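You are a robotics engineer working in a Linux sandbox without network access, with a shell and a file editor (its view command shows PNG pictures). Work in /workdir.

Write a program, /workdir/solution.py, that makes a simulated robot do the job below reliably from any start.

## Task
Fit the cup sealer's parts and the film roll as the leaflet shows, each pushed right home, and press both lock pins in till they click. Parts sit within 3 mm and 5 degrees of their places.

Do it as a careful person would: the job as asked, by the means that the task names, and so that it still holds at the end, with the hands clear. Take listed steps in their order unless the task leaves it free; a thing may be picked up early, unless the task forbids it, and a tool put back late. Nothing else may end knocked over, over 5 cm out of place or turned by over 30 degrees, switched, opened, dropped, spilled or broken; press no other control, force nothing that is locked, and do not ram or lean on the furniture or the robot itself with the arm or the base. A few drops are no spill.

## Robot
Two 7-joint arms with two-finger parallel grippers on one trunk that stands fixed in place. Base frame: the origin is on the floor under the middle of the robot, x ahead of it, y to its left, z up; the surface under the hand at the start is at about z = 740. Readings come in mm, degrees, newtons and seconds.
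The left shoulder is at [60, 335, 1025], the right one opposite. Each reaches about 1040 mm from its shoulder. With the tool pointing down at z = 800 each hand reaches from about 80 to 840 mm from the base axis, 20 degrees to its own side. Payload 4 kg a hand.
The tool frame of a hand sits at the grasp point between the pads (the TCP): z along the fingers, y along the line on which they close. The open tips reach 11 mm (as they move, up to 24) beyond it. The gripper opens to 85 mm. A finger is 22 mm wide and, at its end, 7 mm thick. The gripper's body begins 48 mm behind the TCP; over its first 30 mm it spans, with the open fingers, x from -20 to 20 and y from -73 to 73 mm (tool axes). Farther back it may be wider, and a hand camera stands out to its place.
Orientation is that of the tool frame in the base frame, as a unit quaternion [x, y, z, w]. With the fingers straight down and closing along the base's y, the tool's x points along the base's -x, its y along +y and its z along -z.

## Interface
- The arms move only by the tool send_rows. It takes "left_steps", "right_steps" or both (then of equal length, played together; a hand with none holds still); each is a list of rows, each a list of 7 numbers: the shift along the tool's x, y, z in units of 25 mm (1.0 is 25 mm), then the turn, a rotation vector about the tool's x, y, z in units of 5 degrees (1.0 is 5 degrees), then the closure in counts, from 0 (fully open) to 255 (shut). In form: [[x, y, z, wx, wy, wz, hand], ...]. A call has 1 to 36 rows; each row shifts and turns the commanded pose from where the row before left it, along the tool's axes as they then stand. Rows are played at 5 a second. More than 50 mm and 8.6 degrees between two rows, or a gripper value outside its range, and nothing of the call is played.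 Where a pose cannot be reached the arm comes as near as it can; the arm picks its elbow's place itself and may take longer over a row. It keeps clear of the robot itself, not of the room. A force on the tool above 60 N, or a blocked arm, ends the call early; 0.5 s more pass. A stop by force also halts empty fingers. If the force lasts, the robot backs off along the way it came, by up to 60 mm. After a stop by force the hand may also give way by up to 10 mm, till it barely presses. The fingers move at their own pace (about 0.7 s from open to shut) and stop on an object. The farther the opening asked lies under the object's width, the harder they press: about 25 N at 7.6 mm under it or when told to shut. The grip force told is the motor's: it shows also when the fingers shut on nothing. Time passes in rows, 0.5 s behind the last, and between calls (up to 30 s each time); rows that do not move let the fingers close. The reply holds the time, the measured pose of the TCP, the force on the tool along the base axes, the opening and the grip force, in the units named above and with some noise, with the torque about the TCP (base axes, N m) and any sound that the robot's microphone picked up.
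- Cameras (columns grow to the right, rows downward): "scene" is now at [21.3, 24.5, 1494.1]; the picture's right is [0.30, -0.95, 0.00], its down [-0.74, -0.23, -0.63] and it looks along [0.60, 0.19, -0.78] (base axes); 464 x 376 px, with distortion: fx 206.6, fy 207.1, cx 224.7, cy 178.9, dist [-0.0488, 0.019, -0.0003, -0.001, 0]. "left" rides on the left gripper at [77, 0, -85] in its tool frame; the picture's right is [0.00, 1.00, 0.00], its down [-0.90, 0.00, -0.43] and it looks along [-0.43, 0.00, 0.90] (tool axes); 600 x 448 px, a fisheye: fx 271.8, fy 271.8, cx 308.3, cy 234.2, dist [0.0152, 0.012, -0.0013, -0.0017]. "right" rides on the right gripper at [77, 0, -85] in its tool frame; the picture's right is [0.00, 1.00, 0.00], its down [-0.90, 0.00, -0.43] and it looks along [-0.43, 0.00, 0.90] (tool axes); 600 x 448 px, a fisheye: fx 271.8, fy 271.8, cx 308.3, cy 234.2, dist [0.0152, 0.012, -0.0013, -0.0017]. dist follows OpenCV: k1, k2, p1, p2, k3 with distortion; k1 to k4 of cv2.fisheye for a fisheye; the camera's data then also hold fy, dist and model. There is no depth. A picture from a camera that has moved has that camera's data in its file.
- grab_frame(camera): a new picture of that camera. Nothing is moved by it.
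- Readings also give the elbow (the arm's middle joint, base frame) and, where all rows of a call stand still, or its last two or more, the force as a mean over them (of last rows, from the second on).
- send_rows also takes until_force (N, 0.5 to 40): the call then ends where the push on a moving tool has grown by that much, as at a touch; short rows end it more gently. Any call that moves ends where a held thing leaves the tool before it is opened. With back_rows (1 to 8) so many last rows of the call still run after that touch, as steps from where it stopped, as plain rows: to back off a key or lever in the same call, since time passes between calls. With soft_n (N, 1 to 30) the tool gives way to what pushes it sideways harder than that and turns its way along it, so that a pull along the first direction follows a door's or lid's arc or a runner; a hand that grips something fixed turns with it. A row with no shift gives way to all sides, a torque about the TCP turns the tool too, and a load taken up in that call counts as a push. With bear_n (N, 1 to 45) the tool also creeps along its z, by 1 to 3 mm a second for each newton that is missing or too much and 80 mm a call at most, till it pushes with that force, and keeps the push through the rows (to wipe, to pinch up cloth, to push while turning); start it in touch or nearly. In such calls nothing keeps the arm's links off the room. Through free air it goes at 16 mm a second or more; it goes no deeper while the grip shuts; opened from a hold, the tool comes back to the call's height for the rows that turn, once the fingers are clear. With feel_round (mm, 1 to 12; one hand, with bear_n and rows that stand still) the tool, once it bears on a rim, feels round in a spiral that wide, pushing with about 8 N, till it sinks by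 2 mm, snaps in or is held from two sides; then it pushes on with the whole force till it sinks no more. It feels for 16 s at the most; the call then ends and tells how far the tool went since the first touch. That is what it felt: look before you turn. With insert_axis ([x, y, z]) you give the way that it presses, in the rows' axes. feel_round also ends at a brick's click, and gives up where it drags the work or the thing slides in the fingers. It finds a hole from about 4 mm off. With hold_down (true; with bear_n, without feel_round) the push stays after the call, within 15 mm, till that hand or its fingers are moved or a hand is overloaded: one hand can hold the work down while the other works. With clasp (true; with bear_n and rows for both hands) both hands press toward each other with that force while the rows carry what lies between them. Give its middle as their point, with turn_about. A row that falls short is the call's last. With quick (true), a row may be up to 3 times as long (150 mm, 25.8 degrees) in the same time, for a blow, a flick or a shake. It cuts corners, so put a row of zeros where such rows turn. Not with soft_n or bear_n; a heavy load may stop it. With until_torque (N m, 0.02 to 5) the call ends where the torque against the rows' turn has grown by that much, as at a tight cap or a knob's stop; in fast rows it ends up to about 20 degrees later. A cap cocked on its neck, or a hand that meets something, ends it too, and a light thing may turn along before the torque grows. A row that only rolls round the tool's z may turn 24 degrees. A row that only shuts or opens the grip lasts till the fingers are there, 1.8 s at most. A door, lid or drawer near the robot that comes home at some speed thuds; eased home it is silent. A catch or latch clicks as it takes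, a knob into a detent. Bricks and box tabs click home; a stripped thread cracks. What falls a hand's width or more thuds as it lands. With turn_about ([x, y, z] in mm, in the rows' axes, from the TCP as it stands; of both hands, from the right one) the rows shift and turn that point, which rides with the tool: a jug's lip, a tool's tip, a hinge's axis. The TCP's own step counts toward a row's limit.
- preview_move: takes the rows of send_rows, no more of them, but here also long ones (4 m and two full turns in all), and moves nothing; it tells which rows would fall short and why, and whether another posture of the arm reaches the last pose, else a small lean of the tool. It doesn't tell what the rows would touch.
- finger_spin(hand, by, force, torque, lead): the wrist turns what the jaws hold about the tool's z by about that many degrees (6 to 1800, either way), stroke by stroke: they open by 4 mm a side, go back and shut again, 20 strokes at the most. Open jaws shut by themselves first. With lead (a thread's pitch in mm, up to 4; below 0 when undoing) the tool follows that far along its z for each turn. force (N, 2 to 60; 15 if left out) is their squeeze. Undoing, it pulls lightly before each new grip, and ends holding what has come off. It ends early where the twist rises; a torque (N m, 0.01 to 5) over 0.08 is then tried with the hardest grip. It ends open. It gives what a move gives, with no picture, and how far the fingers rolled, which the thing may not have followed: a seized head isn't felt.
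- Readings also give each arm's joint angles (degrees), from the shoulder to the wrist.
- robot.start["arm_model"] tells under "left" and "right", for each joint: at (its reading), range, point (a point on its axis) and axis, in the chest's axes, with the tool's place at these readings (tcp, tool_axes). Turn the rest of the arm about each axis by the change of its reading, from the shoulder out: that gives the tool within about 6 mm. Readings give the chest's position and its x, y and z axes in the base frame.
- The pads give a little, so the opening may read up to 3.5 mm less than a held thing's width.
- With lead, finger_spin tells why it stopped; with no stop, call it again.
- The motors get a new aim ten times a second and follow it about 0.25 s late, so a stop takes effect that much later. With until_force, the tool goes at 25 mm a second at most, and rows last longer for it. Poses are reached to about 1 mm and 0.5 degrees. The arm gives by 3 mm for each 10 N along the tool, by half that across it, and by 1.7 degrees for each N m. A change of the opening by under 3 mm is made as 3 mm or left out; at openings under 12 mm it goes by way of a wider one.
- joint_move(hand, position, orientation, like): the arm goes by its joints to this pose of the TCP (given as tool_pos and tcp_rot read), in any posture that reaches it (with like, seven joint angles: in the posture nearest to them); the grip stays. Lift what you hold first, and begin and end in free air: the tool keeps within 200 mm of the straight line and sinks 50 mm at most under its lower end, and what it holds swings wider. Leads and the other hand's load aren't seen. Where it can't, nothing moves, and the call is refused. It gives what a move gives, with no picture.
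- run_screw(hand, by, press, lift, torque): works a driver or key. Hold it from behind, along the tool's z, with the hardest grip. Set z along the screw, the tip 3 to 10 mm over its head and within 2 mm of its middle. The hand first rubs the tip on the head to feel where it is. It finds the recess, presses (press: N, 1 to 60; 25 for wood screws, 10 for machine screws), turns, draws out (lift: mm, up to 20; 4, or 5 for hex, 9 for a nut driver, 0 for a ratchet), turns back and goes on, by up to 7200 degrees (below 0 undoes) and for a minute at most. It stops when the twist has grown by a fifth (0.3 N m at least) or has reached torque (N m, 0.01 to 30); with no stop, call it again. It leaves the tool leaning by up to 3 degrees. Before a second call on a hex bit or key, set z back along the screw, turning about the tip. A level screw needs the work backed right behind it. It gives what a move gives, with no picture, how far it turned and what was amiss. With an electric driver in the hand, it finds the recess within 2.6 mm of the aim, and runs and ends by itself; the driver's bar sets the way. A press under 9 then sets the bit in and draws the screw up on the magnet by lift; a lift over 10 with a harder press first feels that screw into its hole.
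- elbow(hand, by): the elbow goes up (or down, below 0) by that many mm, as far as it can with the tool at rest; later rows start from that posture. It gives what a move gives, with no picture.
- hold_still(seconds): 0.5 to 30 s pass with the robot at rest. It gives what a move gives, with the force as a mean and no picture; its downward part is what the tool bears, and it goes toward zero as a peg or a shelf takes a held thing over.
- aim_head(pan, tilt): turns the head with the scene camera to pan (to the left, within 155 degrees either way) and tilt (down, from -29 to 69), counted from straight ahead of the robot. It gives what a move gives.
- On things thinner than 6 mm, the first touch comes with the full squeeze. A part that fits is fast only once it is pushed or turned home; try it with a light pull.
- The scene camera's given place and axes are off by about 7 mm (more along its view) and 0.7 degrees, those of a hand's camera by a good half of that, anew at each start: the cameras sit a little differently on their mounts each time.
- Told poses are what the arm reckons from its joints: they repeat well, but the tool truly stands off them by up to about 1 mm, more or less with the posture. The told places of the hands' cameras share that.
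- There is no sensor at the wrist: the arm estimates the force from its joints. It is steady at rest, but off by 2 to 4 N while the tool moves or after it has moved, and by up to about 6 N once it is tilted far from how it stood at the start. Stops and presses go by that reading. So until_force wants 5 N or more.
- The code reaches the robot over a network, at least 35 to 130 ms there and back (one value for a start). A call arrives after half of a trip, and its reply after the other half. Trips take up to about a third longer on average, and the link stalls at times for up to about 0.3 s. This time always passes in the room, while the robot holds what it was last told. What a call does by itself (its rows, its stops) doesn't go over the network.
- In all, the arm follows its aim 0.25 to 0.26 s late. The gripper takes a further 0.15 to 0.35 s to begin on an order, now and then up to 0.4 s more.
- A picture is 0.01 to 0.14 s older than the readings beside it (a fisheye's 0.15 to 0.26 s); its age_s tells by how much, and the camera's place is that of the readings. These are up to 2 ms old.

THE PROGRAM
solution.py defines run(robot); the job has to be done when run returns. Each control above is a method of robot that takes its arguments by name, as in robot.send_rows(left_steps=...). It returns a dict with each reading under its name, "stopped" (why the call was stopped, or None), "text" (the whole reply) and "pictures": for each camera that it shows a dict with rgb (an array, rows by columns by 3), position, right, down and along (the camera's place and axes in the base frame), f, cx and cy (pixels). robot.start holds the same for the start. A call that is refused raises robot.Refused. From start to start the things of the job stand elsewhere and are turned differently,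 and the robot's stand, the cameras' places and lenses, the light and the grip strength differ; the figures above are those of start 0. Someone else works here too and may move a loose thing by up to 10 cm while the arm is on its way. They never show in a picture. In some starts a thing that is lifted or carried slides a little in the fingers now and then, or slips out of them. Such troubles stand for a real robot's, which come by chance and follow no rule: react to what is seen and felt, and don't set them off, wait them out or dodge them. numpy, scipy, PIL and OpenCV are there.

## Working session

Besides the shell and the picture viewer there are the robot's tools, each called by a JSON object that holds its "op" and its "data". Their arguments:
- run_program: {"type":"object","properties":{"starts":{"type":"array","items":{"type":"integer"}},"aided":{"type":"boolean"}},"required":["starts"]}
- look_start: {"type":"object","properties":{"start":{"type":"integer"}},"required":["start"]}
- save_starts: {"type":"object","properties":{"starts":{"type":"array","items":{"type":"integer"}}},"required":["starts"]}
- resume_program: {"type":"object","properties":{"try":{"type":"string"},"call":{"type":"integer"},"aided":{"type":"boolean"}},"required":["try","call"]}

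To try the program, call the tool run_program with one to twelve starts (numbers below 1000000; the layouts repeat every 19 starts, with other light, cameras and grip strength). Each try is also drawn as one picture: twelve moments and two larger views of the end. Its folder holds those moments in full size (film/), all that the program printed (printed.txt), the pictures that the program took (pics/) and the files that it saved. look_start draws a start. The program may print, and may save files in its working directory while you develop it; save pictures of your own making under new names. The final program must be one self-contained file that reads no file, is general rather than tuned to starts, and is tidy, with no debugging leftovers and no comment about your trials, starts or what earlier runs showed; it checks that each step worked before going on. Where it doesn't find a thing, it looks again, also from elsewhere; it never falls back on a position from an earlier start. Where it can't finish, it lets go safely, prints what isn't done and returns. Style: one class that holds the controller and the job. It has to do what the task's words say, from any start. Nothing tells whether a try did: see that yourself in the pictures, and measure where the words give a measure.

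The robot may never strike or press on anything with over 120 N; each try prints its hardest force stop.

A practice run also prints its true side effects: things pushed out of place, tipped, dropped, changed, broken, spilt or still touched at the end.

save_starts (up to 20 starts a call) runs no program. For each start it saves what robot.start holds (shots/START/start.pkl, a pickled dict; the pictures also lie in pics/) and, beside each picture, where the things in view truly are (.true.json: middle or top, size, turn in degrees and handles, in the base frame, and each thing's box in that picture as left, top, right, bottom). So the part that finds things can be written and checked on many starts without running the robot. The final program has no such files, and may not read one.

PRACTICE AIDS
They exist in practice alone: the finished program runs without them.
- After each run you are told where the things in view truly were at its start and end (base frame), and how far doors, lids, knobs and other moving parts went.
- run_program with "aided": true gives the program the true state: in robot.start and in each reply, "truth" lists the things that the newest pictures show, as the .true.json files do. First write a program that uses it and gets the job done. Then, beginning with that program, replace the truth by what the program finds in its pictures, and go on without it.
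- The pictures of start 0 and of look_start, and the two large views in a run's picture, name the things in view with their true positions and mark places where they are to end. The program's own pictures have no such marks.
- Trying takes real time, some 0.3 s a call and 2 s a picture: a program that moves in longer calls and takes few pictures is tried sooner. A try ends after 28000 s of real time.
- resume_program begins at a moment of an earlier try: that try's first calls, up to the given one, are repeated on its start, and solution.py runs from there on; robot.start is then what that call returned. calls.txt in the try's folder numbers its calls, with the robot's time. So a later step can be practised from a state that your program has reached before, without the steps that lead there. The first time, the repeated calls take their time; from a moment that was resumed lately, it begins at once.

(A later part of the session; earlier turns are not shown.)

```bash
cd /workdir/dev; cat p6_fit.py | tail -n +421
```

```text
        """Gives way to a load on the tool, above all to one that would lift the light sealer."""
        for _ in range(2):
            load = self.force(hand) - unloaded
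            excess = load - np.clip(load, (-3, -3, -1.5), (3, 3, 4))
            if np.linalg.norm(excess) > 0.7:
                self.nudge(hand, 0.2 * excess + 0.2 * unit(excess))

    def slide_home(self, hand, step, home, out, short=0):
        """Drives a part on till it is so far short of its place; with none, tells whether it was felt to stop there."""
        firm = PIN_PUSH if step.kind == "pin" else SLIDE_PUSH
        first, last, unloaded, stuck = self.short_of(hand, home, out), max(short, 6), self.force(hand), False
        for mark in np.linspace(first, last, int(max(first - last, 0) / 35) + 2)[1:]:
            for pace in (4, 2, 2):
                stuck = self.press(hand, home, out, mark, pace, firm)
                self.ease(hand, unloaded)
                if not stuck:
                    break
            if stuck:
                break
        if short or (stuck and self.short_of(hand, home, out) > 9):
            return False
        for _ in range(2):
            stopped = self.press(hand, home, out, -6 - firm, 1.3, firm)
            if step.kind == "pin":
                if self.clicked or not stopped:
                    return self.clicked
            elif not stopped or self.short_of(hand, home, out) < 2.5:
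                return stopped and self.short_of(hand, home, out) > -4
        return False

    def bring_hand(self, groups, grasps):
        """Brings a hand to the start of the best path in the groups, one for each grasp; gives its choice, or None."""
        options = [(cost + grasp.cost + 30 * (self.tool(hand)[2, 3] > HIGH - 20), hand, grasp, i, q) for hand in HANDS
                   for grasp, (cost, i, q) in zip(grasps, self.best_of(hand, groups)) if np.isfinite(cost)]
        for _, hand, grasp, i, posture in sorted(options, key=lambda option: option[0])[:3]:
            self.park(HANDS[hand == "left"])
            self.set_grip(hand, grasp.opening)
            if self.travel(hand, posture):
                return hand, grasp, i
        return None

    def push(self, step):
        """Pushes a part home with the finger tips; tells whether it was felt home, or None if no hand gets at it."""
        part, pushes = self.fitted[step.name], PUSHES[step.kind]
        farthest = max((part.pose - step.home)[:3, 3] @ step.out, step.travel - pushes[0].pose[2, 3] + 15)
        spread = 9 * (step.kind in ("roller", "inner disc"))  # their narrow ends may jam between the tips
        for run_up in (30, 10):
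            start = step.out * (farthest + run_up)
            groups = [self.fit_paths(step, [start], 0, push.pose, push.opening + spread, part) for push in pushes]
            chosen = self.bring_hand(groups, pushes)
            if chosen:
                break
        else:
            return None
        hand, push, spin = chosen[0], chosen[1], FIT_SPINS[step.kind][chosen[2]]
        sealer = self.track_sealer([self.picture(hand)])
        home, out = sealer @ step.home @ turn(Z, spin) @ push.pose, sealer[:3, :3] @ step.out
        before = pose(sealer[:3, :3] @ start) @ home
        self.settle_at(hand, before)
        try:
            felt, left = self.slide_home(hand, step, home, out), self.short_of(hand, home, out)
            part.pose = pose(max(left, 0) * (not felt) * step.out) @ step.home
        finally:
            if spread:
                self.set_grip(hand, push.opening + spread)
            self.glide(hand, before, 10)
        if left > -8:
            return felt
        self.find_sealer_again()  # either it has given way, or nothing was there to be pushed
        if np.linalg.norm(((self.sealer - sealer) @ step.home)[:3, 3]) < 4:
            del self.fitted[step.name]
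            raise RuntimeError(f"the {step.kind} is not on the sealer")
        return True

    def make_room(self):
        """If the leaflet stands before the spindles, turns the sealer a little by drawing at its ring holder."""
        lanes = [chain((x, SPINDLE_TIP, SPINDLE_Z), (x, SPINDLE_TIP - 300, SPINDLE_Z), 5)
                 for x in (-SPINDLE_X, SPINDLE_X)]
        room = clearance(carry_balls(self.sealer[None], np.vstack(lanes)), self.fixtures, 100)[0]
        if self.sealer_turned or room > 75:
            return
        side = -np.sign(self.sealer[0, 0])
        corners = [self.sealer @ shift(side * x, HOLDER_Y, HOLDER_Z + z)
                   for x, z in ((0, 35), (0, -16), (30, -16), (95, -16))]
        groups = []
        for hook in HOOKS:
            paths = np.array([[corner @ turn(Z, spin) @ hook.pose for corner in corners] for spin in range(0, 360, 30)])
            groups.append(Paths(paths, self.tool_room(hand_balls(0), paths[:, :3], self.bodies()).min(1) + 5))
        chosen = self.bring_hand(groups, HOOKS)
        if chosen:
            hand, start = chosen[0], self.tool(chosen[0])
            self.settle_at(hand, shift(z=-51) @ start)
            self.sealer_turned, self.sealer_state = True, "doubtful"
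            self.nudge(hand, (corners[3] - corners[1])[:3, 3], 3, until_force=25)
            self.nudge(hand, (corners[1] - corners[2])[:3, 3], 6)
            self.nudge(hand, 75 * Z)
            self.sealer = self.sealer @ shift(y=150) @ turn(Z, 13 * side) @ shift(y=-150)
            self.find_sealer_again()

    # ---- the job

    def seat(self, step, felt):
        """Sees to it that a part is right home; one on a shaft may have followed the fingers as they let go."""
        if felt and (step.kind in ("pan", "ring", "pin")):
            return
        pushed = self.push(step)
        if not (felt if pushed is None else pushed):
            raise RuntimeError("it is not right home")

    def fetch(self, step, tried):
        """Picks up a part for a step, not by the ways tried already if there are others; gives the hand."""
        if step.kind == "ring":
            self.make_room()
        if self.missing():
            self.look_again(step.kind)
        plans, things = self.plans(step), [thing for thing in self.loose if thing.kind == step.kind]
        for thing in things:
            if not plans and thing.kind in ("roller", "roll") and thing.pose[2, 2] < 0.9:  # their ends are alike
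                thing.pose = thing.pose @ pose(2 * PARTS[thing.kind][0].middle) @ turn(X, 180)
                plans = self.plans(step)
            if not plans and (thing.kind != "pin" or thing.pose[2, 2] > 0.9):
                self.rearrange(step, thing)
                plans = self.plans(step)
        if not plans:
            for thing in [thing for thing in self.loose if thing.kind == step.kind][:1]:
                balls = carry_balls(thing.pose[None], balls_of(PARTS[thing.kind]))
                if thing.kind == "pin" or clearance(balls, self.bodies(thing), 99)[0] < 90:
                    self.dislodge(step, thing)
                else:
                    self.reject(thing)
            raise RuntimeError("no hand finds a way to pick it and fit it")
        plan = min(plans, key=lambda p: p.cost + 15 * tried.count((p.hand, id(p.grasp))))
        tried.append((plan.hand, id(plan.grasp)))
        self.pick(plan)
        return plan.hand

    def complete(self, step):
        """Does a step, taking it up again after troubles; tells whether it is done."""
        tried, setbacks, felt = [], 0, False
        self.sealer_state, self.clicked, self.regripped = "known", False, False
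        for _ in range(15):
            try:
                if self.sealer_state == "doubtful":
                    self.find_sealer_again()
                hand = next((hand for hand in HANDS if self.held[hand]), None)
                if hand and (setbacks > 1.5 or not self.held[hand].firm):
                    self.put_back(hand)
                    hand = None
                if step.name not in self.fitted:
                    if hand is None:
                        hand, setbacks = self.fetch(step, tried), 0
                    felt = False
                    felt = self.place(hand, step)
                    setbacks += 0.4 * (felt is None)
                if step.name in self.fitted:
                    self.seat(step, felt)
                    return True
            except (RuntimeError, self.robot.Refused) as trouble:
                print(f"{step.name}: {trouble}")
                setbacks += self.sealer_state != "doubtful"
        return False

    def attempt(self, action, *arguments):
        """Does something that may fail; tells whether it went well."""
        try:
            action(*arguments)
        except (RuntimeError, self.robot.Refused) as trouble:
            print(trouble)
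            return False
        return True

    def set_down(self, hand):
        """Lowers the held part till it rests on something, and lets go."""
        self.nudge(hand, (TABLE_Z - self.tool(hand)[2, 3]) * Z, 4, until_force=6)
        self.let_go(hand, Z)

    def run(self):
        to_do = list(STEPS)
        if self.attempt(self.survey):
            while to_do and self.complete(to_do[0]):
                to_do.pop(0)
        for hand in HANDS:
            for action in (self.put_back, self.set_down):
                if self.held[hand]:
                    self.attempt(action, hand)
        for hand in HANDS:
            self.attempt(self.park, hand)
        print("Not done: " + ", ".join(step.name for step in to_do) if to_do else "All parts are fitted.")


def run(robot):
    SealerAssembly(robot).run()
```

```bash
cd /workdir/dev; cat p5_find.py
```

```text
    def overview(self, spot):
        """A picture of the table by each hand, from high above a spot on its side."""
        views = []
        for hand, side in zip(HANDS, (1, -1)):
            goals = [aimed((spot[0] - back, side * spot[1], HIGH), heading(0, rise), -X)
                     for back in (0, 60) for rise in (-80, -90)]
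            if self.reach_any(hand, goals, (0, 15, 20, 30)):
                views.append(self.picture(hand))
            self.park(hand)
        return views

    # ---- finding things

    def survey(self):
        """Finds the sealer, the leaflet and the parts, and measures how the hands' cameras sit."""
        views, spots = [self.first_views[hand] for hand in HANDS], list(OVERVIEWS)
        self.unseen = [([box(*TABLE, (TABLE_Z, HIGH - 70))], pose())]
        for hand in HANDS:
            self.nudge(hand, Z * max(HIGH - self.tool(hand)[2, 3], 0), 20)
        while spots and not self.fixtures:
            views += self.overview(spots.pop(0))
            if self.sealer is None:
                self.find_sealer(views)
            if self.sealer is not None:
                leaflets = self.find("leaflet", views, STANDING["leaflet"], 10)
                self.fixtures = [(LEAFLET, found.pose) for found in leaflets[:1]]
        if self.sealer is None:
            raise RuntimeError("the sealer is not to be seen")
        self.unseen = [([box(*TABLE, (TABLE_Z, TABLE_Z + 155))], pose())]
        self.sealer, self.mounts, _ = self.fit_mounts(views + self.circle_sealer(), self.sealer)
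        self.unseen = []
        self.find_parts(views)
        self.look_for_missing(views[-2:], spots)
        self.first_places = [(thing.kind, thing.pose) for thing in self.loose]

    def look_again(self, kind):
        """Seeks missing parts, first from nearby where one of a kind was lost, then all over the table."""
        views = []
        if kind in self.lost_at:
            spot = np.append(np.clip(self.lost_at[kind], *np.transpose(TABLE)), TABLE_Z)
            hand, side = ("left", 1) if spot[1] > 0 else ("right", -1)
            self.park(HANDS[hand == "left"])
            views = [self.view_from(hand, spot, heading(side * azimuth, 70), 360) for azimuth in (-130, 180, 90)]
            views = [view for view in views if view]
            self.find_parts(views, np.clip(spot[:2, None] + (-170, 170), *np.transpose(TABLE)[..., None]))
        self.look_for_missing(views[-2:], OVERVIEWS)

    def look_for_missing(self, views, spots):
        """As long as parts are missing, seeks them in the pictures together with new ones from spot after spot."""
        new = []
        for spot in spots:
            if self.missing():
                new = new[-2:] + self.overview(spot)
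                self.find_parts(views + new)

    def sealer_guesses(self, views):
        poses = scan(views, [self.eye(view) for view in views], SEALER, BADGES["sealer"], STANDING["sealer"],
                     grid((280, 850), (-400, 400), TABLE_Z, 12), 12)
        return distinct(poses, 3, 25, 40)

    def find_sealer(self, views):
        fits = [self.fit_mounts(views, T) for T in self.sealer_guesses(views + [self.first_views["scene"]])]
        if fits and max(fit[2] for fit in fits) > 0.45:
            self.sealer, self.mounts, _ = max(fits, key=lambda fit: fit[2])

    def fit_sealer(self, views, guess, sigma, reaches, load=()):
        sights = [Sight(v, SEALER, lambda x, v=v: (self.eye(v), guess @ twist(x)), self.machine()[1:] + list(load))
                  for v in views]
        return fit_outlines(sights, sigma, reaches)

    def find_sealer_again(self):
        for hand in HANDS:
            self.park(hand)
        views = self.overview(OVERVIEWS[1]) + self.overview(OVERVIEWS[0])
        fits = [(self.fit_sealer(views, T, (12, 12, 0.01, 0.01, 0.01, 5), (14, 12, 8, 5, 3, 2)), T)
                for T in [self.sealer] + self.sealer_guesses(views)]
        fit, guess = max(fits, key=lambda one: agreement(one[0]))
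        if agreement(fit) < 0.4:
            raise RuntimeError("the sealer is not to be seen")
        self.sealer, self.sealer_state = guess @ twist(fit.x), "checked"

    def circle_sealer(self):
        """Near pictures of the sealer by each hand, from several sides and with the camera turned various ways."""
        views, middle = [], carry(self.sealer, (0, -10, 170))
        front = np.clip(np.degrees(np.arctan2(-self.sealer[1, 1], -self.sealer[0, 1])) % 360, 120, 240)
        for hand, side in zip(HANDS, (1, -1)):
            for azimuth, rise, distance, rolls in ((front - 30 * side, 65, 330, range(0, 360, 45)),
                                                   (front, 45, 300, (90, 270)),
                                                   (front - 60 * side, 30, 280, (0, 180))):
                views.append(self.view_from(hand, middle, heading(azimuth, rise), distance, rolls))
            self.park(hand)
        return [view for view in views if view]

    def fit_mounts(self, views, sealer):
        """The sealer's pose and the cameras' mounts that fit pictures taken with open fingers, and how well."""
        def mount(x, camera):
            return twist(x[6:12] if camera == "left" else x[12:18])

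        sights = [Sight(v, SEALER, lambda x, v=v: (v.pose @ mount(x, v.camera), sealer @ twist(x[:6])), ())
                  for v in views]
        sigma = [12, 12, 2, 0.03, 0.03, 5] + 2 * [4, 4, 4, 0.5, 0.5, 0.5]
        fit = fit_outlines(sights, sigma, (14, 12, 8, 5, 3))
        sights += [Sight(v._replace(balls=v.balls[:0]), OPEN_FINGERS,
                         lambda x, v=v: (CAMERA_MOUNT @ mount(x, v.camera), pose()), ()) for v in views]
        fit = fit_outlines(sights, sigma, (8, 5, 3, 2, 2), fit.x)
        mounts = {**self.mounts, **{hand: mount(fit.x, hand) for hand in HANDS}}
        return sealer @ twist(fit.x[:6]), mounts, agreement(fit, slice(len(views)))

    def missing(self):
        """The kinds of the parts whose whereabouts are not known, once for each part."""
        kinds = [step.kind for step in STEPS]
        for thing in self.loose + list(self.fitted.values()) + [held for held in self.held.values() if held]:
            kinds.remove(thing.kind)
        return kinds

    def find_parts(self, views, area=TABLE):
        """Adds the missing parts that the pictures show to the loose ones; the plainest are sought first."""
        for kind in ("spool", "outer disc", "pan", "inner disc", "pin", "roll", "ring", "roller") if views else ():
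            found, step = [], 3 if kind in ("pin", "roller") else 4
            for attitudes in (STANDING[kind], FALLEN[kind]):
                if attitudes and sum(thing.clear > 0.6 for thing in found) < self.missing().count(kind):
                    found += self.find(kind, views, attitudes, step, area)
            favour = 0.1 * (kind not in self.lost_at)  # for standing ones, unless one has been lost
            for thing in sorted(found, key=lambda thing: -thing.clear - favour * (thing.pose[2, 2] > 0.9)):
                if kind in self.missing() and not self.overlaps(thing):
                    self.loose.append(thing)

    def over_base(self, points):
        return (np.abs(carry(inverse(self.sealer), points)[..., :2]) < SEALER[0].half[:2]).all(-1)

    def overlaps(self, thing):
        twin = any(np.linalg.norm((other.pose - thing.pose)[:3, 3]) < 25 for other in self.loose)
        return twin or self.tool_room(balls_of(SHAPES[thing.kind]), thing.pose[None], self.bodies(), 0)[0] < -5

    def find(self, kind, views, attitudes, step, area=TABLE):
        """The things of a kind that the pictures show in one of the attitudes, the clearest first."""
        places = grid(*area, TABLE_Z + 3, step)
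        if kind == "pin" and kind in self.lost_at:
            places[self.over_base(places), 2] += BASE_Z - 3
        places = places[clearance(np.insert(places + 8 * Z, 3, 0, 1)[:, None], self.bodies()) > 0]
        eyes = [self.eye(view) for view in views]
        poses = scan(views, eyes, SHAPES[kind], BADGES.get(kind), attitudes, places, step)[:60]
        poses = [with_handle(views, eyes, T) for T in poses] if kind == "pan" else poses
        found = []
        for T in distinct([T for T in poses if not self.overlaps(SimpleNamespace(kind=kind, pose=T))], 6, 14, 45):
            thing = SimpleNamespace(kind=kind, pose=T)
            thing.pose, fit = self.refine(thing, SHAPES[kind], views, (6, 4, 3, 2))
            errors = [np.linalg.norm((old.pose - thing.pose)[:3, 3]) < 12 for old in self.rejected if old.kind == kind]
            thing.clear = agreement(fit) - 0.12 * sum(errors)
            if kind == "roller" and T[2, 2] < 0.9:  # an edge of a tray or of the table looks alike, but goes on
                beyond = [SimpleNamespace(kind=kind, pose=thing.pose @ shift(z=z)) for z in (-135, 135)]
                thing.clear += 0.26 - max(agreement(self.refine(one, SHAPES[kind], views, (2,))[1]) for one in beyond)
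            if thing.clear > (0.3 if kind == "pin" else 0.4 if kind in BADGES else 0.5):
                found.append(thing)
        found.sort(key=lambda thing: -thing.clear)
        return [a for i, a in enumerate(found)
                if all(np.linalg.norm(a.pose[:3, 3] - b.pose[:3, 3]) > 12 for b in found[:i])]

    def refine(self, thing, solids, views, reaches, drop=0.0, height_sigma=2.5, tilt_sigma=0.4):
        """Fits a thing that rests on the table, lowered by drop, to the pictures; gives its pose and the fit."""
        def place(x):
            return pose(thing.pose[:3, 3] - drop * Z) @ twist(x) @ pose(axes=thing.pose[:3, :3])

        others = self.bodies(thing)
        sights = [Sight(v, solids, lambda x, v=v: (self.eye(v), place(x)), others) for v in views]
        turns = thing.kind == "pan" or thing.pose[2, 2] < 0.95
        fit = fit_outlines(sights, (8, 8, height_sigma, tilt_sigma, tilt_sigma, 6 if turns else 0.01), reaches)
        T = place(fit.x)
        if thing.kind == "inner disc" and not turns:
            T = T @ turn(Z, rib_turn(views, [self.eye(view) for view in views], T))
        return T, fit
```

```bash
cd /workdir; ls -dt */ | head; ls -t tries 2>/dev/null | head -12; D=$(ls -dt */*228* */*/*228* 2>/dev/null | head -3); echo $D
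```

```text
runs/
dev/
shots/
pics/
start0/
runs/023_start228
```

```bash
cd /workdir/dev; cat fin.py; cat /tmp/s.py; cat /tmp/c.py; cat fake.py | head -150
```

```text
# offline access to the pictures of a run of the final build
exec(open('/workdir/dev/tr.py').read())
def fview(run,n,opening=85):
    f=glob.glob(f'/workdir/runs/{run}/pics/{n:03d}_*.png')[0]; j=json.load(open(f[:-4]+'.json')); j['rgb']=cv2.imread(f)[...,::-1]; j.setdefault('model','fisheye'); c=f[:-4].split('_')[-1]
    T=view_of(c,j,None).pose@inverse(CAMERA_MOUNT)
    return view_of(c,j,carry_balls(T[None],np.vstack([finger_balls(opening),PALM_BALLS])+(0,0,0,2))[0])
def job(run,xy,yaw):
    p=f'/tmp/job_{run}.pkl'; j=SealerAssembly.__new__(SealerAssembly)
    j.__dict__.update(mounts={c:pose() for c in HANDS+('scene',)},fixtures=[],loose=[],fitted={},rejected=[],unseen=[],lost_at={},held=dict.fromkeys(HANDS))
    if not os.path.exists(p):
        ns=sorted(int(os.path.basename(f).split('_')[0]) for f in glob.glob(f'/workdir/runs/{run}/pics/*.png'))[3:11]
        pickle.dump(j.fit_mounts([fview(run,n) for n in ns],shift(*xy,740)@turn(Z,yaw)),open(p,'wb'))
    j.sealer,j.mounts,a=pickle.load(open(p,'rb')); return j
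import sys; sys.path.insert(0,'/workdir/dev')
exec(open('/workdir/dev/off.py').read().split("if __name__")[0])
def setup(s,k):
    j=world(s)
    for h,sd in zip(HANDS,(1,-1)):
        q,c=j.postures_for(h,np.array([aimed((330,sd*560,1215),-Z,heading(a)) for a in range(0,360,45)])[:,None]); j.parked[h]=j.now[h+'_joint angles']=q[c.argmin()]
        T=joint_frames(j.arms[h],q[c.argmin()])[2][0]; j.now[h+'_tool_pos']=T[:3,3]; j.now[h+'_tcp_rot']=Rotation.from_matrix(T[:3,:3]).as_quat()
    j.first_places=[(t.kind,t.pose) for t in j.loose]
    for step in STEPS[:k]:
        th=[t for t in j.loose if t.kind==step.kind][0]; j.loose=[t for t in j.loose if t is not th]; j.fitted[step.name]=SimpleNamespace(kind=step.kind,pose=step.home)
    return j
def lie(kind,at,yaw):
    return pose(at)@turn(Z,yaw)@turn(Y,90)@shift(z=-37.5 if kind=='pin' else -67.5)
def test(s,k,T,name):
    j=setup(s,k); step=STEPS[k]; j.loose=[t for t in j.loose if t.kind!=step.kind]
    if callable(T): T=T(j.sealer)
    th=SimpleNamespace(kind=step.kind,pose=T); j.loose.append(th); t=time.time()
    o=j.plans(step)
    if not o and step.kind=='roller':
        th.pose=th.pose@pose(2*PARTS['roller'][0].middle)@turn(X,180); o=j.plans(step)
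    print(name,s,'in sealer frame',carry(inverse(j.sealer)@th.pose,PARTS[step.kind][-1].middle).round(),'plans',len(o),o and f'{o[0].cost:.0f} {o[0].hand} tilt {angle(o[0].grasp.pose[:3,2],-Z):.0f}',f'{time.time()-t:.1f}s')
    if not o:
        t=time.time(); p=j.shoves(th)
        if not p: print('   no shoves'); return
        b=[j.best_of(h,[p])[0] for h in HANDS]; print('   shoves',len(p.room),[(round(float(c)),i) if np.isfinite(c) else None for c,i,q in b],f'{time.time()-t:.1f}s')
        c,i,q=min(b,key=lambda x:x[0])
        if np.isfinite(c):
            path=p.poses[i]; print('   path',carry(inverse(j.sealer),path[:,:3,3]).round().tolist(),'axis',path[0,:3,2].round(2),'room',p.room[i].round(1))
            th.pose=pose(unit((path[-2]-path[2])[:3,3])*SHOVE)@th.pose; o=j.plans(step); print('   then plans',len(o),o and round(o[0].cost))
if __name__=='__main__':
  test(2,9,lie('pin',(586,-44,748),30),'211 beside')
  test(2,9,lie('pin',(586,-44,748),120),'211 beside')
  test(11,9,lie('pin',(497,287,748),5),'220')
  test(2,9,pose((423,398,746+45))@turn(X,180),'upside down')
  test(0,2,lambda S:S@lie('roller',(0,152,8.9),0),'roller behind')
  test(0,2,lambda S:S@lie('roller',(-125,20,8.9),90),'roller beside')
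  test(5,8,lambda S:S@lie('pin',(-90,-60,24),60),'pin on base')
exec(open('/workdir/dev/fin.py').read())
def show(run,S,lo,hi):
  L=[l.split() for l in open(f'/workdir/runs/{run}/calls.txt') if 'grab_frame' in l]
  ns=sorted((int(os.path.basename(f).split('_')[0]),f[:-4].split('_')[-1]) for f in glob.glob(f'/workdir/runs/{run}/pics/*.png'))[3:]
  for (n,c),l in zip(ns,L):
    j=json.load(open(f'/workdir/runs/{run}/pics/{n:03d}_{c}.json')); T=pose(j['position'],np.column_stack([j[k] for k in('right','down','along')]))@inverse(CAMERA_MOUNT); T=inverse(S)@T
    if lo<n<hi: print(n,c,l[0],l[1],T[:3,3].round(),'z',T[:3,2].round(2).tolist(),'x',T[:3,0].round(2).tolist())
show('023_start228',pose(),300,760); print()
show('023_start232',shift(536,62,740)@turn(Z,-90),440,640)
# kinematic stand-in for the robot: tests the planning only
import json,pickle,sys,time
exec(''.join(open(f'/workdir/dev/{f}.py').read() for f in ('p1_geom','p2_vis','p3_models','p4_job','p5_find','p6_fit','d_common')))
from off import truth,leaflet
print=_print
np.set_printoptions(precision=1,suppress=True,linewidth=170)
class Fake:
    class Refused(Exception): pass
    def __init__(s,n):
        s.start=dict(pickle.load(open(f'/workdir/shots/{n}/start.pkl','rb'))); s.st=dict(s.start); chest=pose(s.st['chest position'],np.transpose(s.st['chest axes']))
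        s.arms={h:arm_from(s.st['arm_model'][h],chest) for h in HANDS}; s.job=None; s.worst=99
    def setq(s,h,q):
        T=joint_frames(s.arms[h],q)[2][0]; s.st[h+'_joint angles']=q.tolist(); s.st[h+'_tool_pos']=T[:3,3].tolist(); s.st[h+'_tcp_rot']=Rotation.from_matrix(T[:3,:3]).as_quat().tolist()
    def joint_move(s,hand,position,orientation,like):
        s.st['stopped']=None; s.st['clock']+=0.6+np.abs(np.array(like)-s.st[hand+'_joint angles']).max()/17; s.setq(hand,np.array(like)); return dict(s.st)
    def hold_still(s,seconds): s.st['stopped']=None; s.st['clock']+=seconds+.5; return dict(s.st)
    def aim_head(s,**k): return dict(s.st)
    def send_rows(s,**k):
        s.st['stopped']='touch' if k.get('until_force') in(8,26) and np.linalg.norm((k.get('left_steps') or k['right_steps'])[0][:3])*25<1.31 else None
        if s.st['stopped']:
            for h in HANDS:
                if h+'_steps' in k: k[h+'_steps']=k[h+'_steps'][:4]
        for h in HANDS:
            if h+'_steps' in k:
                q=np.array([s.st[h+'_joint angles']]); T=joint_frames(s.arms[h],q)[2][0]
                for r in k[h+'_steps']:
                    assert np.linalg.norm(r[:3])<=2 and np.linalg.norm(r[3:6])<=(1.72 if np.abs(r[:5]).max()>1e-6 else 4.8),r
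                    T=T@twist(np.array(r[:6])*(25,25,25,5,5,5)); q,m=follow(s.arms[h],q,T[None],3); s.st['clock']+=.2
                    if m[0]>2 or slack(s.arms[h],q)[0]<-5: print('   !! row',m,slack(s.arms[h],q))
                s.setq(h,q[0]); s.st['clock']+=.6; o=85.4*(1-r[6]/255)
                s.st[h+'_opening']=s.width if r[6]==255 and s.width else o
        return dict(s.st)
    width=0
if __name__=='__main__':
  def fit_load(*a): return np.zeros(7)
  class F(Dev):
    def picture(s,c): s.call('hold_still',seconds=.5); s.pics+=1; s.eyes.append(carry(s.tool(c),CAMERA_MOUNT[:3,3])); return 1
    pics=0
    def save(s,n): pass
    def find_sealer(s,v): s.sealer=[T for k,T in tr if k=='sealer'][0]
    def find(s,*a): return [SimpleNamespace(pose=leaflet(n))]
    def find_parts(s,v,*a): s.loose=[SimpleNamespace(kind=k,pose=T) for k,T in tr if k!='sealer']; print(' surveyed',len(v),s.pics,s.now['clock'])
    def fit_mounts(s,v,T): return T,s.mounts,1
    def track(s,t,v,b): return 1
    def track_held(s,h,v):
        if os.environ.get('SIDE'):
            t=time.time(); c=s.now['clock']; s.eyes=[]; r=SealerAssembly.look_across(s,h); T=s.tool(h); held=s.held[h]
            if r: w=s.eyes[-1]-carry(T@held.pose,MID[held.kind]); s.res.append(f"{held.kind[:5]}:{np.linalg.norm(w):.0f}/{abs(unit(w)@T[:3,1])*10:.0f}")
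            else: s.res.append(held.kind[:5].upper()+':--')
        return np.zeros(7)
    res=[]; eyes=[]
    def borne(s,h): return True
    def find_sealer_again(s): s.sealer_state="checked"; [s.park(h) for h in HANDS]; print("  turned",untwist(s.sealer)[[0,1,5]])
    def track_sealer(s,v,l=()): return s.sealer
    def call(s,c,**k): s.clicked=True; return SealerAssembly.call(s,c,**k)
    def set_grip(s,h,o): SealerAssembly.set_grip(s,h,o)
    def enter(s,*a): return SealerAssembly.enter(s,*a)
    def slide_home(s,*a): return SealerAssembly.slide_home(s,*a)
    def pick(s,p):
        s.robot.r.width=p.grasp.width; e=untwist(inverse(joint_frames(s.arms[p.hand],p.posture)[2][0])@shift(z=100)@p.thing.pose@turn(Z,p.spin)@p.grasp.pose)
        if np.abs(e).max()>1: print("ERR",e,p.posture)
        super().pick(p)
    def push(s,step):
        s.robot.r.width=0; r=SealerAssembly.push(s,step)
        if not r: print('    PUSH',step.name,r)
        return r
    def seat(s,step,felt): return super().seat(step,felt and len(sys.argv)>0 and not os.environ.get('PUSH'))
    def log(s,*a):
        if a[0]!='DONE': Dev.log(s,*a)
  for n in map(int,sys.argv[1:]):
    print('layout',n); tr=truth(n); d=F(Fake(n))
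    try: d.run()
    except RuntimeError as e: print('CRASH',e)
    print('clock',d.now['clock'],'calls',d.robot.n,'pics',d.pics,*d.res); F.res=[]
```

```bash
cd /workdir/runs; ls 023_start228 | head -20; cat 023_start228/printed.txt; echo; cat 023_start232/printed.txt; echo; wc -l 023_start228/calls.txt; sed -n 1,3p 023_start228/calls.txt | cut -c1-300; grep -n -i 'stop\|force' 023_start228/calls.txt | cut -c1-200 | tail -30
```

```text
calls.txt
film
film.png
pics
printed.txt
solution.py
drip pan: the sealer may have been shifted
left guide roller: the roller slipped out of the left hand
left guide roller: the roller slipped out of the left hand
left guide roller: no hand finds a way to pick it and fit it
left guide roller: the right hand finds no way to the roller
left guide roller: the right hand finds no way to the roller
left guide roller: the right hand finds no way to the roller
left guide roller: the right hand finds no way to the roller
left guide roller: the right hand finds no way to the roller
left guide roller: the right hand finds no way to the roller
left guide roller: the right hand finds no way to the roller
left guide roller: the right hand finds no way to the roller
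left guide roller: the right hand finds no way to the roller
left guide roller: the right hand finds no way to the roller
left guide roller: the right hand finds no way to the roller
left guide roller: the right hand finds no way to the roller
Not done: left guide roller, right guide roller, inner reel disc, film roll, outer reel disc, take-up spool, left lock pin, right lock pin

film roll: it is not right home
film roll: it is not right home
film roll: it is not right home
film roll: it is not right home
film roll: it is not right home
film roll: it is not right home
film roll: it is not right home
All parts are fitted.

879 023_start228/calls.txt
1 1.0 s send_rows
2 2.4 s send_rows
3 4.8 s joint_move
```

```bash
cd /workdir/dev; export OMP_NUM_THREADS=1 OPENBLAS_NUM_THREADS=1; timeout 100 python /tmp/c.py | cut -c1-150
```

```text
303 left 265 556.9 [ 393. -217.  887.] z [0.0, -0.0, -1.0] x [-0.94, -0.34, 0.0]
309 left 271 563.2 [ 394. -219.  831.] z [-0.0, -0.0, -1.0] x [-0.94, -0.34, 0.0]
315 left 277 568.9 [ 393. -219.  800.] z [-0.0, 0.0, -1.0] x [-0.94, -0.34, 0.0]
322 left 284 575.4 [ 394. -220.  785.] z [0.0, 0.01, -1.0] x [-0.94, -0.34, -0.01]
327 left 288 580.8 [ 394. -219.  887.] z [0.0, 0.01, -1.0] x [-0.94, -0.34, -0.01]
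332 left 293 590.7 [418. 242. 952.] z [-0.0, 0.0, -1.0] x [-0.32, -0.95, -0.0]
338 left 299 596.8 [426. 208. 942.] z [0.0, 0.01, -1.0] x [-0.32, -0.95, -0.01]
344 left 305 602.2 [425. 208. 925.] z [-0.0, -0.0, -1.0] x [-0.31, -0.95, 0.0]
360 left 320 627.3 [ 511. -120.  984.] z [0.32, 0.12, -0.94] x [-0.89, -0.32, -0.34]
366 left 326 634.2 [ 511. -123.  931.] z [0.32, 0.12, -0.94] x [-0.88, -0.32, -0.34]
372 left 332 639.6 [ 511. -122.  900.] z [0.32, 0.12, -0.94] x [-0.88, -0.32, -0.34]
380 left 339 645.8 [ 511. -123.  885.] z [0.32, 0.12, -0.94] x [-0.88, -0.32, -0.34]
384 left 343 650.8 [ 510. -123.  984.] z [0.32, 0.12, -0.94] x [-0.88, -0.32, -0.34]
392 right 351 665.2 [ 435. -100.  993.] z [0.28, 0.1, -0.95] x [-0.53, 0.84, -0.07]
395 right 354 668.0 [ 424. -134.  984.] z [0.33, 0.23, -0.91] x [-0.08, 0.97, 0.22]
399 right 358 674.6 [ 458. -167.  984.] z [0.24, 0.34, -0.91] x [0.97, -0.08, 0.22]
409 left 367 706.4 [ 508. -180.  984.] z [0.38, -0.32, -0.87] x [-0.66, 0.56, -0.5]
415 left 373 713.3 [ 509. -181.  932.] z [0.38, -0.32, -0.87] x [-0.66, 0.56, -0.5]
421 left 379 718.8 [ 510. -182.  900.] z [0.38, -0.32, -0.87] x [-0.66, 0.56, -0.5]
428 left 386 725.0 [ 509. -181.  886.] z [0.38, -0.33, -0.87] x [-0.66, 0.55, -0.5]
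433 left 390 729.3 [ 509. -182.  983.] z [0.38, -0.33, -0.87] x [-0.67, 0.55, -0.5]
440 left 397 743.6 [720. 173. 997.] z [0.24, 0.03, -0.97] x [0.06, -1.0, -0.02]
447 left 404 758.5 [695. 133. 984.] z [0.33, 0.23, -0.92] x [-0.08, 0.97, 0.22]
450 left 407 762.1 [710. 222. 993.] z [0.28, -0.1, -0.95] x [0.13, 0.99, -0.06]
459 right 415 805.4 [580. -77. 893.] z [0.26, 0.67, -0.69] x [0.74, 0.33, 0.59]
468 left 424 824.3 [685. 156. 984.] z [0.39, 0.1, -0.91] x [0.69, -0.69, 0.22]
475 left 430 835.5 [695. 133. 984.] z [0.33, 0.24, -0.91] x [-0.07, 0.97, 0.22]
478 left 433 839.3 [710. 222. 992.] z [0.28, -0.1, -0.95] x [0.13, 0.99, -0.07]
483 left 438 865.4 [ 389.  349. 1215.] z [0.17, 0.0, -0.98] x [-0.98, 0.0, -0.17]
489 right 444 877.7 [ 390. -350. 1215.] z [0.17, 0.0, -0.99] x [-0.99, 0.0, -0.17]
501 left 454 928.8 [ 300.  159. 1215.] z [0.17, 0.0, -0.99] x [-0.99, 0.0, -0.17]
507 right 460 938.4 [ 300. -160. 1215.] z [0.17, -0.0, -0.99] x [-0.99, 0.0, -0.17]
525 right 477 996.3 [ 271. -591.  912.] z [-0.17, -0.39, -0.9] x [-0.64, 0.74, -0.2]
554 right 505 1056.3 [ 166. -588.  911.] z [0.2, 0.53, -0.83] x [0.64, -0.71, -0.3]
594 right 543 1145.5 [ 314. -518.  842.] z [-0.19, -0.5, -0.85] x [-0.98, 0.17, 0.12]
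628 right 576 1214.0 [ 188. -598.  910.] z [0.28, 0.36, -0.89] x [0.62, -0.78, -0.12]
658 right 605 1279.7 [ 276. -581.  911.] z [-0.17, -0.52, -0.84] x [-0.68, 0.68, -0.28]
710 right 656 1394.5 [ 315. -538.  861.] z [-0.17, -0.59, -0.79] x [-0.98, 0.12, 0.12]
725 right 670 1432.2 [ 313. -536.  849.] z [-0.17, -0.56, -0.81] x [-0.98, 0.12, 0.13]
746 right 691 1472.4 [ 264. -593.  913.] z [-0.09, 0.44, -0.89] x [-0.78, -0.59, -0.21]

443 left 401 670.7 [-284.  -46.  233.] z [0.37, 0.44, -0.82] x [0.53, 0.63, 0.57]
451 left 408 685.0 [ -93. -219.  207.] z [-0.5, 0.81, -0.29] x [-0.71, -0.58, -0.41]
457 left 414 690.9 [ -94. -190.  207.] z [-0.5, 0.81, -0.29] x [-0.7, -0.58, -0.41]
476 left 432 722.7 [-119. -107.  240.] z [-0.56, 0.82, -0.15] x [-0.79, -0.58, -0.21]
489 left 445 741.1 [-119. -106.  240.] z [-0.56, 0.81, -0.15] x [-0.79, -0.58, -0.21]
505 left 460 761.0 [-119. -107.  240.] z [-0.56, 0.81, -0.15] x [-0.79, -0.58, -0.21]
518 left 473 779.5 [-118. -106.  241.] z [-0.56, 0.81, -0.15] x [-0.78, -0.58, -0.22]
532 left 486 798.7 [-119. -107.  240.] z [-0.56, 0.82, -0.14] x [-0.79, -0.58, -0.22]
545 left 499 817.2 [-119. -107.  240.] z [-0.56, 0.82, -0.15] x [-0.79, -0.58, -0.21]
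555 left 508 832.2 [-119. -107.  240.] z [-0.56, 0.82, -0.15] x [-0.79, -0.58, -0.22]
569 left 522 853.0 [-119. -107.  240.] z [-0.56, 0.82, -0.15] x [-0.79, -0.58, -0.21]
584 left 536 879.1 [-396. -134.  165.] z [0.49, -0.09, -0.87] x [0.85, -0.15, 0.5]
587 left 539 883.5 [-395. -135.  110.] z [0.49, -0.09, -0.87] x [0.85, -0.15, 0.5]
593 left 545 889.5 [-395. -134.   80.] z [0.49, -0.09, -0.87] x [0.85, -0.15, 0.5]
600 left 552 896.5 [-396. -134.   65.] z [0.49, -0.09, -0.87] x [0.85, -0.15, 0.5]
604 left 556 901.0 [-395. -134.  164.] z [0.49, -0.09, -0.87] x [0.85, -0.15, 0.5]
609 left 561 910.5 [-111. -151.  244.] z [-0.44, 0.86, -0.25] x [-0.75, -0.5, -0.43]
615 left 567 916.3 [-112. -123.  244.] z [-0.43, 0.86, -0.25] x [-0.75, -0.5, -0.43]
631 left 582 939.9 [-117. -106.  242.] z [-0.44, 0.86, -0.25] x [-0.75, -0.51, -0.43]
```

```bash
cd /workdir/dev; cat p3_models.py
```

```text
# ---------------------------------------------------------------- the sealer and its parts

# The sealer's frame: on the table under its middle, x to the right as seen from its front, y to its back.
SPINDLE_X, SPINDLE_Z, SPINDLE_TIP, COLLAR_Y, PIN_Y = 118.0, 240.0, -58.0, 120.0, -40.0
AXLE_X, AXLE_Z, AXLE_TIP, PLATE_Y = 82.0, 156.0, -20.0, 126.0
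HOLDER_Y, HOLDER_Z, BASE_Z, RAIL_Z, STOP_Y = -72.0, 138.0, 16.0, 24.0, -14.0
SEALER = [
    box((-110, 110), (-140, 140), (4.7, BASE_Z), RED, 2), box((-110, 110), (-140, 140), (0, 4)),
    box((-150, 150), (PLATE_Y, 140), (141, 280), RED, 2), box((-100.5, 100.5), (PLATE_Y, 140), (BASE_Z, 141), RED, 2),
    box((-51.8, 51.8), (5.7, 124.5), (185.8, 300), RED, 3), box((-43.3, 43.3), (5.3, 5.5), (194.7, 290.7), PALE),
    tube(65.9, (128, HOLDER_Z), 50, PALE, at=(0, HOLDER_Y, 0)), box((-66, 66), (-21, PLATE_Y), (128, HOLDER_Z)),
    box((-65, 65), (-2, PLATE_Y), (BASE_Z, 128)), tube(46, (174, 186), at=(0, 64, 0)),
    tube(13, (-8, 5), axis=1, at=(-10, 0, 240)), box((-14, 14), (65, 108), (300, 315)),
    box((-7, 7), (35, 75), (315, 355)), box((-13, 13), (-8, 48), (335, 398)),
    box((-57, 57), (STOP_Y, -10), (RAIL_Z - 1, RAIL_Z), PALE),
] + [solid for side in (-1, 1) for solid in (
    tube(7.9, (SPINDLE_TIP + 3, COLLAR_Y), 0, ANY, 1, (side * SPINDLE_X, 0, SPINDLE_Z)),
    tube(18, (COLLAR_Y, PLATE_Y), 0, (-1, 0.5, 0.2), 1, (side * SPINDLE_X, 0, SPINDLE_Z)),
    tube(3.9, (AXLE_TIP + 2.5, PLATE_Y), 0, ANY, 1, (side * AXLE_X, 0, AXLE_Z)),
    box((side * 57.5, side * 61.5), (-132, -2), (RAIL_Z - 1, RAIL_Z), PALE),
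    box((side * 50, side * 66), (-58, -21), (128, HOLDER_Z)))]

# A part's frame: under its middle as it stands upright; the pan's handle is at -y, the inner disc has ribs along x.
PARTS = {
    "pan": [box((-56, 56), (-38, 74), (0, 18), DARK, 1.2), box((-19.9, 19.9), (-74, -38), (4, 17), DARK, 1)],
    "ring": [tube(48.5, (0, 10), 45), tube(58, (10, 14), 46, ANY, creases=True),
             tube(50, (14, 22), 45, ANY, creases=True)],
    "roller": [tube(8.9, (0, 135), 5, ANY, creases=True)],
    "inner disc": [tube(57.8, (0, 5), 8.5, DARK), tube(14, (74.8, 75), 8.5, ANY, creases=True), tube(14, (5, 75), 8.5),
                   tube(36.5, (5, 63), 14), tube(29, (63, 74), 14)],
    "roll": [tube(47.8, (0, 130), 41, ANY), tube(40.8, (129.8, 130.1), 37.8, ANY, creases=True),
             tube(41, (0, 129.8), 37.8, ANY, creases=True)],
    "outer disc": [tube(36.5, (0, 26), 8.5), tube(58, (26, 31), 8.5, BLUE),
                   tube(13, (31, 43), 8.5, BLUE, creases=True)],
    "spool": [tube(40, (0, 4.8), 8.5, YELLOW), tube(22, (4.8, 137), 8.5, YELLOW),
              tube(13, (137, 153), 8.5, YELLOW, creases=True)],
    "pin": [tube(2.4, (0, 19), 0, ANY), tube(4.2, (19, 30), 0, ANY), tube(8.05, (30, 43.6), 0, ORANGE),
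            tube(6.4, (43.6, 45))],
}

# The leaflet's frame: the middle of its foot, y along the foot, z up along its face.
LEAFLET = [box((0, 2), (-210, 210), (0, 297), ANY), box((2, 25), (-210, 210), (0, 297))]
SHAPES = {**PARTS, "sealer": SEALER, "leaflet": LEAFLET}

KNOB = (0, 0, 37.5)  # the middle of a pin's knob

# A point of each coloured thing that shows its tint; the roll's is the brown inside of its core.
BADGES = {"sealer": (RED, (0, 64, 300)), "pan": (DARK, (0, 18, 10)), "inner disc": (DARK, (0, 0, 40)),
          "roll": (ORANGE, (0, 0, 125)), "outer disc": (BLUE, (35, 0, 31)), "spool": (YELLOW, (0, 0, 90)),
          "pin": (ORANGE, KNOB)}


def lying(height, slope=0.0, headings=range(0, 360, 15)):
    """A round part on its side, its foot's middle at that height and its top sloping down."""
    return [turn(Z, a) @ shift(z=height) @ turn(Y, 90 + slope) for a in headings]


# How things stand as a rule, and how they may lie when they have fallen over.
STANDING = {**{kind: [pose()] for kind in PARTS}, "pan": [turn(Z, a) for a in range(0, 360, 8)],
            "sealer": [turn(Z, a) for a in range(0, 360, 10)],
            "leaflet": [turn(Z, a) @ turn(Y, 27) for a in range(-30, 31, 5)]}
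FALLEN = {"pan": [], "ring": [], "outer disc": [], "inner disc": lying(54.7, 19),
          "pin": lying(8, 0, range(0, 360, 10)) + [shift(z=45) @ turn(X, 180)],
          "roller": lying(8.9, 0, range(0, 180, 5)), "roll": lying(47.8), "spool": lying(39.6, 7.7)}

# The leaflet's steps: the part, its place in the sealer's frame, the way out of there, how far it slides on
# what takes it, the ways in by which it may come (offsets from its place, the last straight before it), and
# how far short of its place it may be let go, to be pushed from there.
Step = namedtuple("Step", "name kind home out travel ways shorts")


def on_shaft(name, kind, x, y, z, tip, shorts=(0,)):
    return Step(name, kind, shift(x, y, z) @ turn(X, 90), -Y, y - tip, [[(0, tip - y - 35, 0), (0, tip - y - 7, 0)]],
                shorts)


STEPS = [
    Step("drip pan", "pan", shift(0, STOP_Y - 74, BASE_Z), -Y, 25,
         [[start, (0, y, 16), (0, y, 1)] for y in (-25, -9) for start in ((0, -140, 35), (-135, y, 35), (135, y, 35))],
         (0, 25, 50)),
    Step("cup ring", "ring", shift(0, HOLDER_Y, HOLDER_Z - 10), Z, 10, [[(0, -35, 45), (0, 0, 35), (0, 0, 17)]], (0,)),
    on_shaft("left guide roller", "roller", -AXLE_X, PLATE_Y, AXLE_Z, AXLE_TIP, (0, 40)),
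    on_shaft("right guide roller", "roller", AXLE_X, PLATE_Y, AXLE_Z, AXLE_TIP, (0, 40)),
    on_shaft("inner reel disc", "inner disc", -SPINDLE_X, COLLAR_Y, SPINDLE_Z, SPINDLE_TIP, (0, 45, 90)),
    on_shaft("film roll", "roll", -SPINDLE_X, COLLAR_Y - 5, SPINDLE_Z, SPINDLE_TIP, (0, 12, 25)),
    on_shaft("outer reel disc", "outer disc", -SPINDLE_X, COLLAR_Y - 109, SPINDLE_Z, SPINDLE_TIP, (0, 20)),
    on_shaft("take-up spool", "spool", SPINDLE_X, COLLAR_Y, SPINDLE_Z, SPINDLE_TIP, (0, 40)),
] + [Step(name, "pin", shift(x, PIN_Y, SPINDLE_Z - 13.5), Z, 21.5, [[(0, -25, 62), (0, 0, 44), (0, 0, 30)]], (0, 5))
     for name, x in (("left lock pin", -SPINDLE_X), ("right lock pin", SPINDLE_X))]


# Between these distances from its place a part is safely on, and may be let go; on a shaft that is once it is well on.
SAFELY_ON = {"pan": (-8, 70), "ring": (-8, 2), "roll": (-np.inf, 45), "pin": (-np.inf, 10)}


def approaches(step):
    """A step's ways in, each with how far short the part is let go and how little that is liked."""
    for short in step.shorts:
        for way in np.array(step.ways, float):
            yield way + step.out * max(short - step.out @ way[-1], 0), short, 20 * (short > 0) + short / 5


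# The tool's pose in a part's frame, the part's width there, the opening to come with, how little it is liked,
# and its hold (see Load).
Grasp = namedtuple("Grasp", "pose width opening cost hold")


def slack_grip(grasp):
    """The opening with which the fingers let go."""
    return (grasp.width + grasp.opening) / 2


def grasps_at(place, span, width, margin, tilts, deep=24):
    """Grasps along the y of a place, the pads' tips covering a span of its z; tilts maps leans to their costs."""
    pad = np.array([(x, 0, finger_tip(width) - d) for x in np.linspace(-11, 11, 12) for d in np.linspace(0, deep, 13)])
    found = []
    for tilt, cost in tilts.items():
        for flip in (0, 180):
            lean = turn(Y, tilt) @ turn(X, 180) @ turn(Z, flip)
            x, _, z = carry(lean, pad).T
            lift = span[0] - z.min()
            touch, down = z + lift <= span[1], -lean[2, :3]
            found.append(Grasp(place @ shift(-x[touch].mean(), 0, lift) @ lean, width, width + margin, cost,
                               aimed(pad[touch].mean(0), down, cross(Y, down))))
    return found


def rib_pinch(tilts):
    """Grasps on the inner disc's rib, the pads clear of its hub."""
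    found = grasps_at(pose(), (46, 70), 4, 16, tilts)
    corners = np.array([(x, 0, finger_tip(4)) for x in (-11, 11)])
    return [g._replace(pose=shift(16.5 - carry(g.pose, corners)[:, 0].min()) @ g.pose) for g in found]


def sidelong(grasps, wanted):
    """Dislikes the grasps in which the hand's camera looks more nearly along the part than wanted."""
    slants = [angle(carry(grasp.pose, CAMERA_MOUNT[:3, 3]) - grasp.pose[:3, 3], Z) for grasp in grasps]
    return [grasp._replace(cost=grasp.cost + 2 * max(wanted - slant, 0))
            for grasp, slant in zip(grasps, slants) if slant > 18]


GRASPS = {
    "pan": grasps_at(shift(y=-58) @ turn(Z, -90), (2.5, 17), 40, 20,
                     {-10: 15, 0: 10, 12: 5, 18: 0, 25: 0, 35: 0, 45: 10})
    + [grasp for side in (-1, 1)
       for grasp in grasps_at(shift(side * 36, -36.5), (5, 18), 3, 14, {side * 35: 40, side * 50: 45})],
    "ring": grasps_at(shift(y=46.8), (15, 22), 6.4, 17, {0: 0, 12: 10, -12: 10}),
    "roller": sidelong(grasps_at(pose(), (113, 135), 17.7, 18, {10: 5, 20: 0, 30: 0, 40: 0, 65: 10}, 20), 40)
    + grasps_at(pose(), (105, 135), 17.7, 14, {90: 80}, 14),
    "inner disc": rib_pinch({15: 5, 30: 0, 45: 0, 60: 10}),
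    "roll": grasps_at(shift(y=41.2), (100, 130), 13.2, 28, {t: abs(t) / 3 for t in (-35, -25, -15, 15, 25, 35)}, 37),
    "outer disc": grasps_at(pose(), (32, 43), 26, 20, {0: 0, 15: 3, 30: 10, 45: 25}),
    "spool": grasps_at(pose(), (100, 135), 44, 22, {30: 10, 45: 0, 60: 0, 75: 10, 90: 40}, 30),
    "pin": sidelong(grasps_at(pose(), (30, 45), 16, 20, {0: 0, 15: 0, 30: 5, 45: 15}), 55)
    + grasps_at(pose(), (21, 45), 16, 8, {60: 80, 75: 55, 90: 30, 105: 35}, 10),
}
SPINS = {kind: range(0, 360, {"pan": 360, "inner disc": 60}.get(kind, 20)) for kind in PARTS}
FIT_SPINS = {kind: range(0, 360, {"pan": 360, "roller": 10}.get(kind, 15)) for kind in PARTS}


def pushes_at(place, top, opening, tilts):
    """Like grasps, but with the tips, which stay at that opening, set on the face at the top of a place's z."""
    return grasps_at(place, (top, top + 1), opening, 0, {tilt: abs(tilt) / 3 for tilt in tilts})


PUSHES = {
    "pan": pushes_at(shift(z=13) @ turn(Z, 90) @ turn(Y, -90), 74, 0, (50, 60, 70)),
    "ring": pushes_at(pose(), 22, 85, (0, 15)),
    "roller": pushes_at(pose(), 135, 12.6, (15, 25, 35, 45)),
    "inner disc": pushes_at(pose(), 75, 21, (20, 35, 50, 65)),
    "roll": pushes_at(pose(), 130, 78, (0, 20, 35, 50, 65)),
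    "outer disc": pushes_at(pose(), 31, 50, (0, 15, 30, 45)),
    "spool": pushes_at(pose(), 137, 31, (0, 15, 30, 45)),
    "pin": pushes_at(pose(), 45, 0, (0, 12, 25)),
}
HOOKS = pushes_at(pose(), 0, 0, (0, 12))


def tiptoe(T):
    """The tool in the attitude T, with its shut fingers standing on the origin."""
    T = T @ shift(z=-finger_tip(0))
    balls = carry_balls(T[None], finger_balls(0))[0]
    return shift(z=-(balls[:, 2] - balls[:, 3]).min()) @ T


TIPTOES = np.array([tiptoe(aimed((0, 0, 0), heading(a, rise), heading(a)) @ turn(Z, roll))
                    for a in range(0, 360, 45) for rise in (-80, -55, -35) for roll in range(0, 360, 90)])

# The wide open fingers in the tool's frame: their pads show how a hand's camera sits.
OPEN_FINGERS = [solid for side in (-1, 1) for solid in (
    box((-9.15, 10.1), (side * 41.9, side * 50.15), (-28, 8.95), DARK), box((-8, 8), (side * 49, side * 56), (-30, 2)),
    box((-19, 19), (side * 35, side * 75), (-60, -30)))]


def middle_of(thing):
    return carry(thing.pose, KNOB if thing.kind == "pin" else balls_of(PARTS[thing.kind])[:, :3].mean(0))


def spins_of(kind, T):
    """The turns about a part's axis at which it may be taken; one that lies leaves few, so they are tried finely."""
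    return SPINS[kind] if T[2, 2] > 0.9 else range(0, 360, 60 if kind == "inner disc" else 6)


def turned_round(kind, T):
    """A part's pose after half a turn on the spot."""
    spots = carry(T, balls_of(PARTS[kind])[:, :3])
    middle = pose((spots.min(0) + spots.max(0)) / 2)
    return middle @ turn(Z, 180) @ inverse(middle) @ T


def lowest(kind, T):
    """The height of a part's lowest point."""
    balls = balls_of(PARTS[kind])
    flat = abs(T[2, 2]) > 0.9
    return min(carry(T, [s.middle + side * s.half[2] * Z for s in PARTS[kind] for side in (-1, 1)])[:, 2]) if flat \
        else min(carry(T, balls[:, :3])[:, 2] - balls[:, 3])
```

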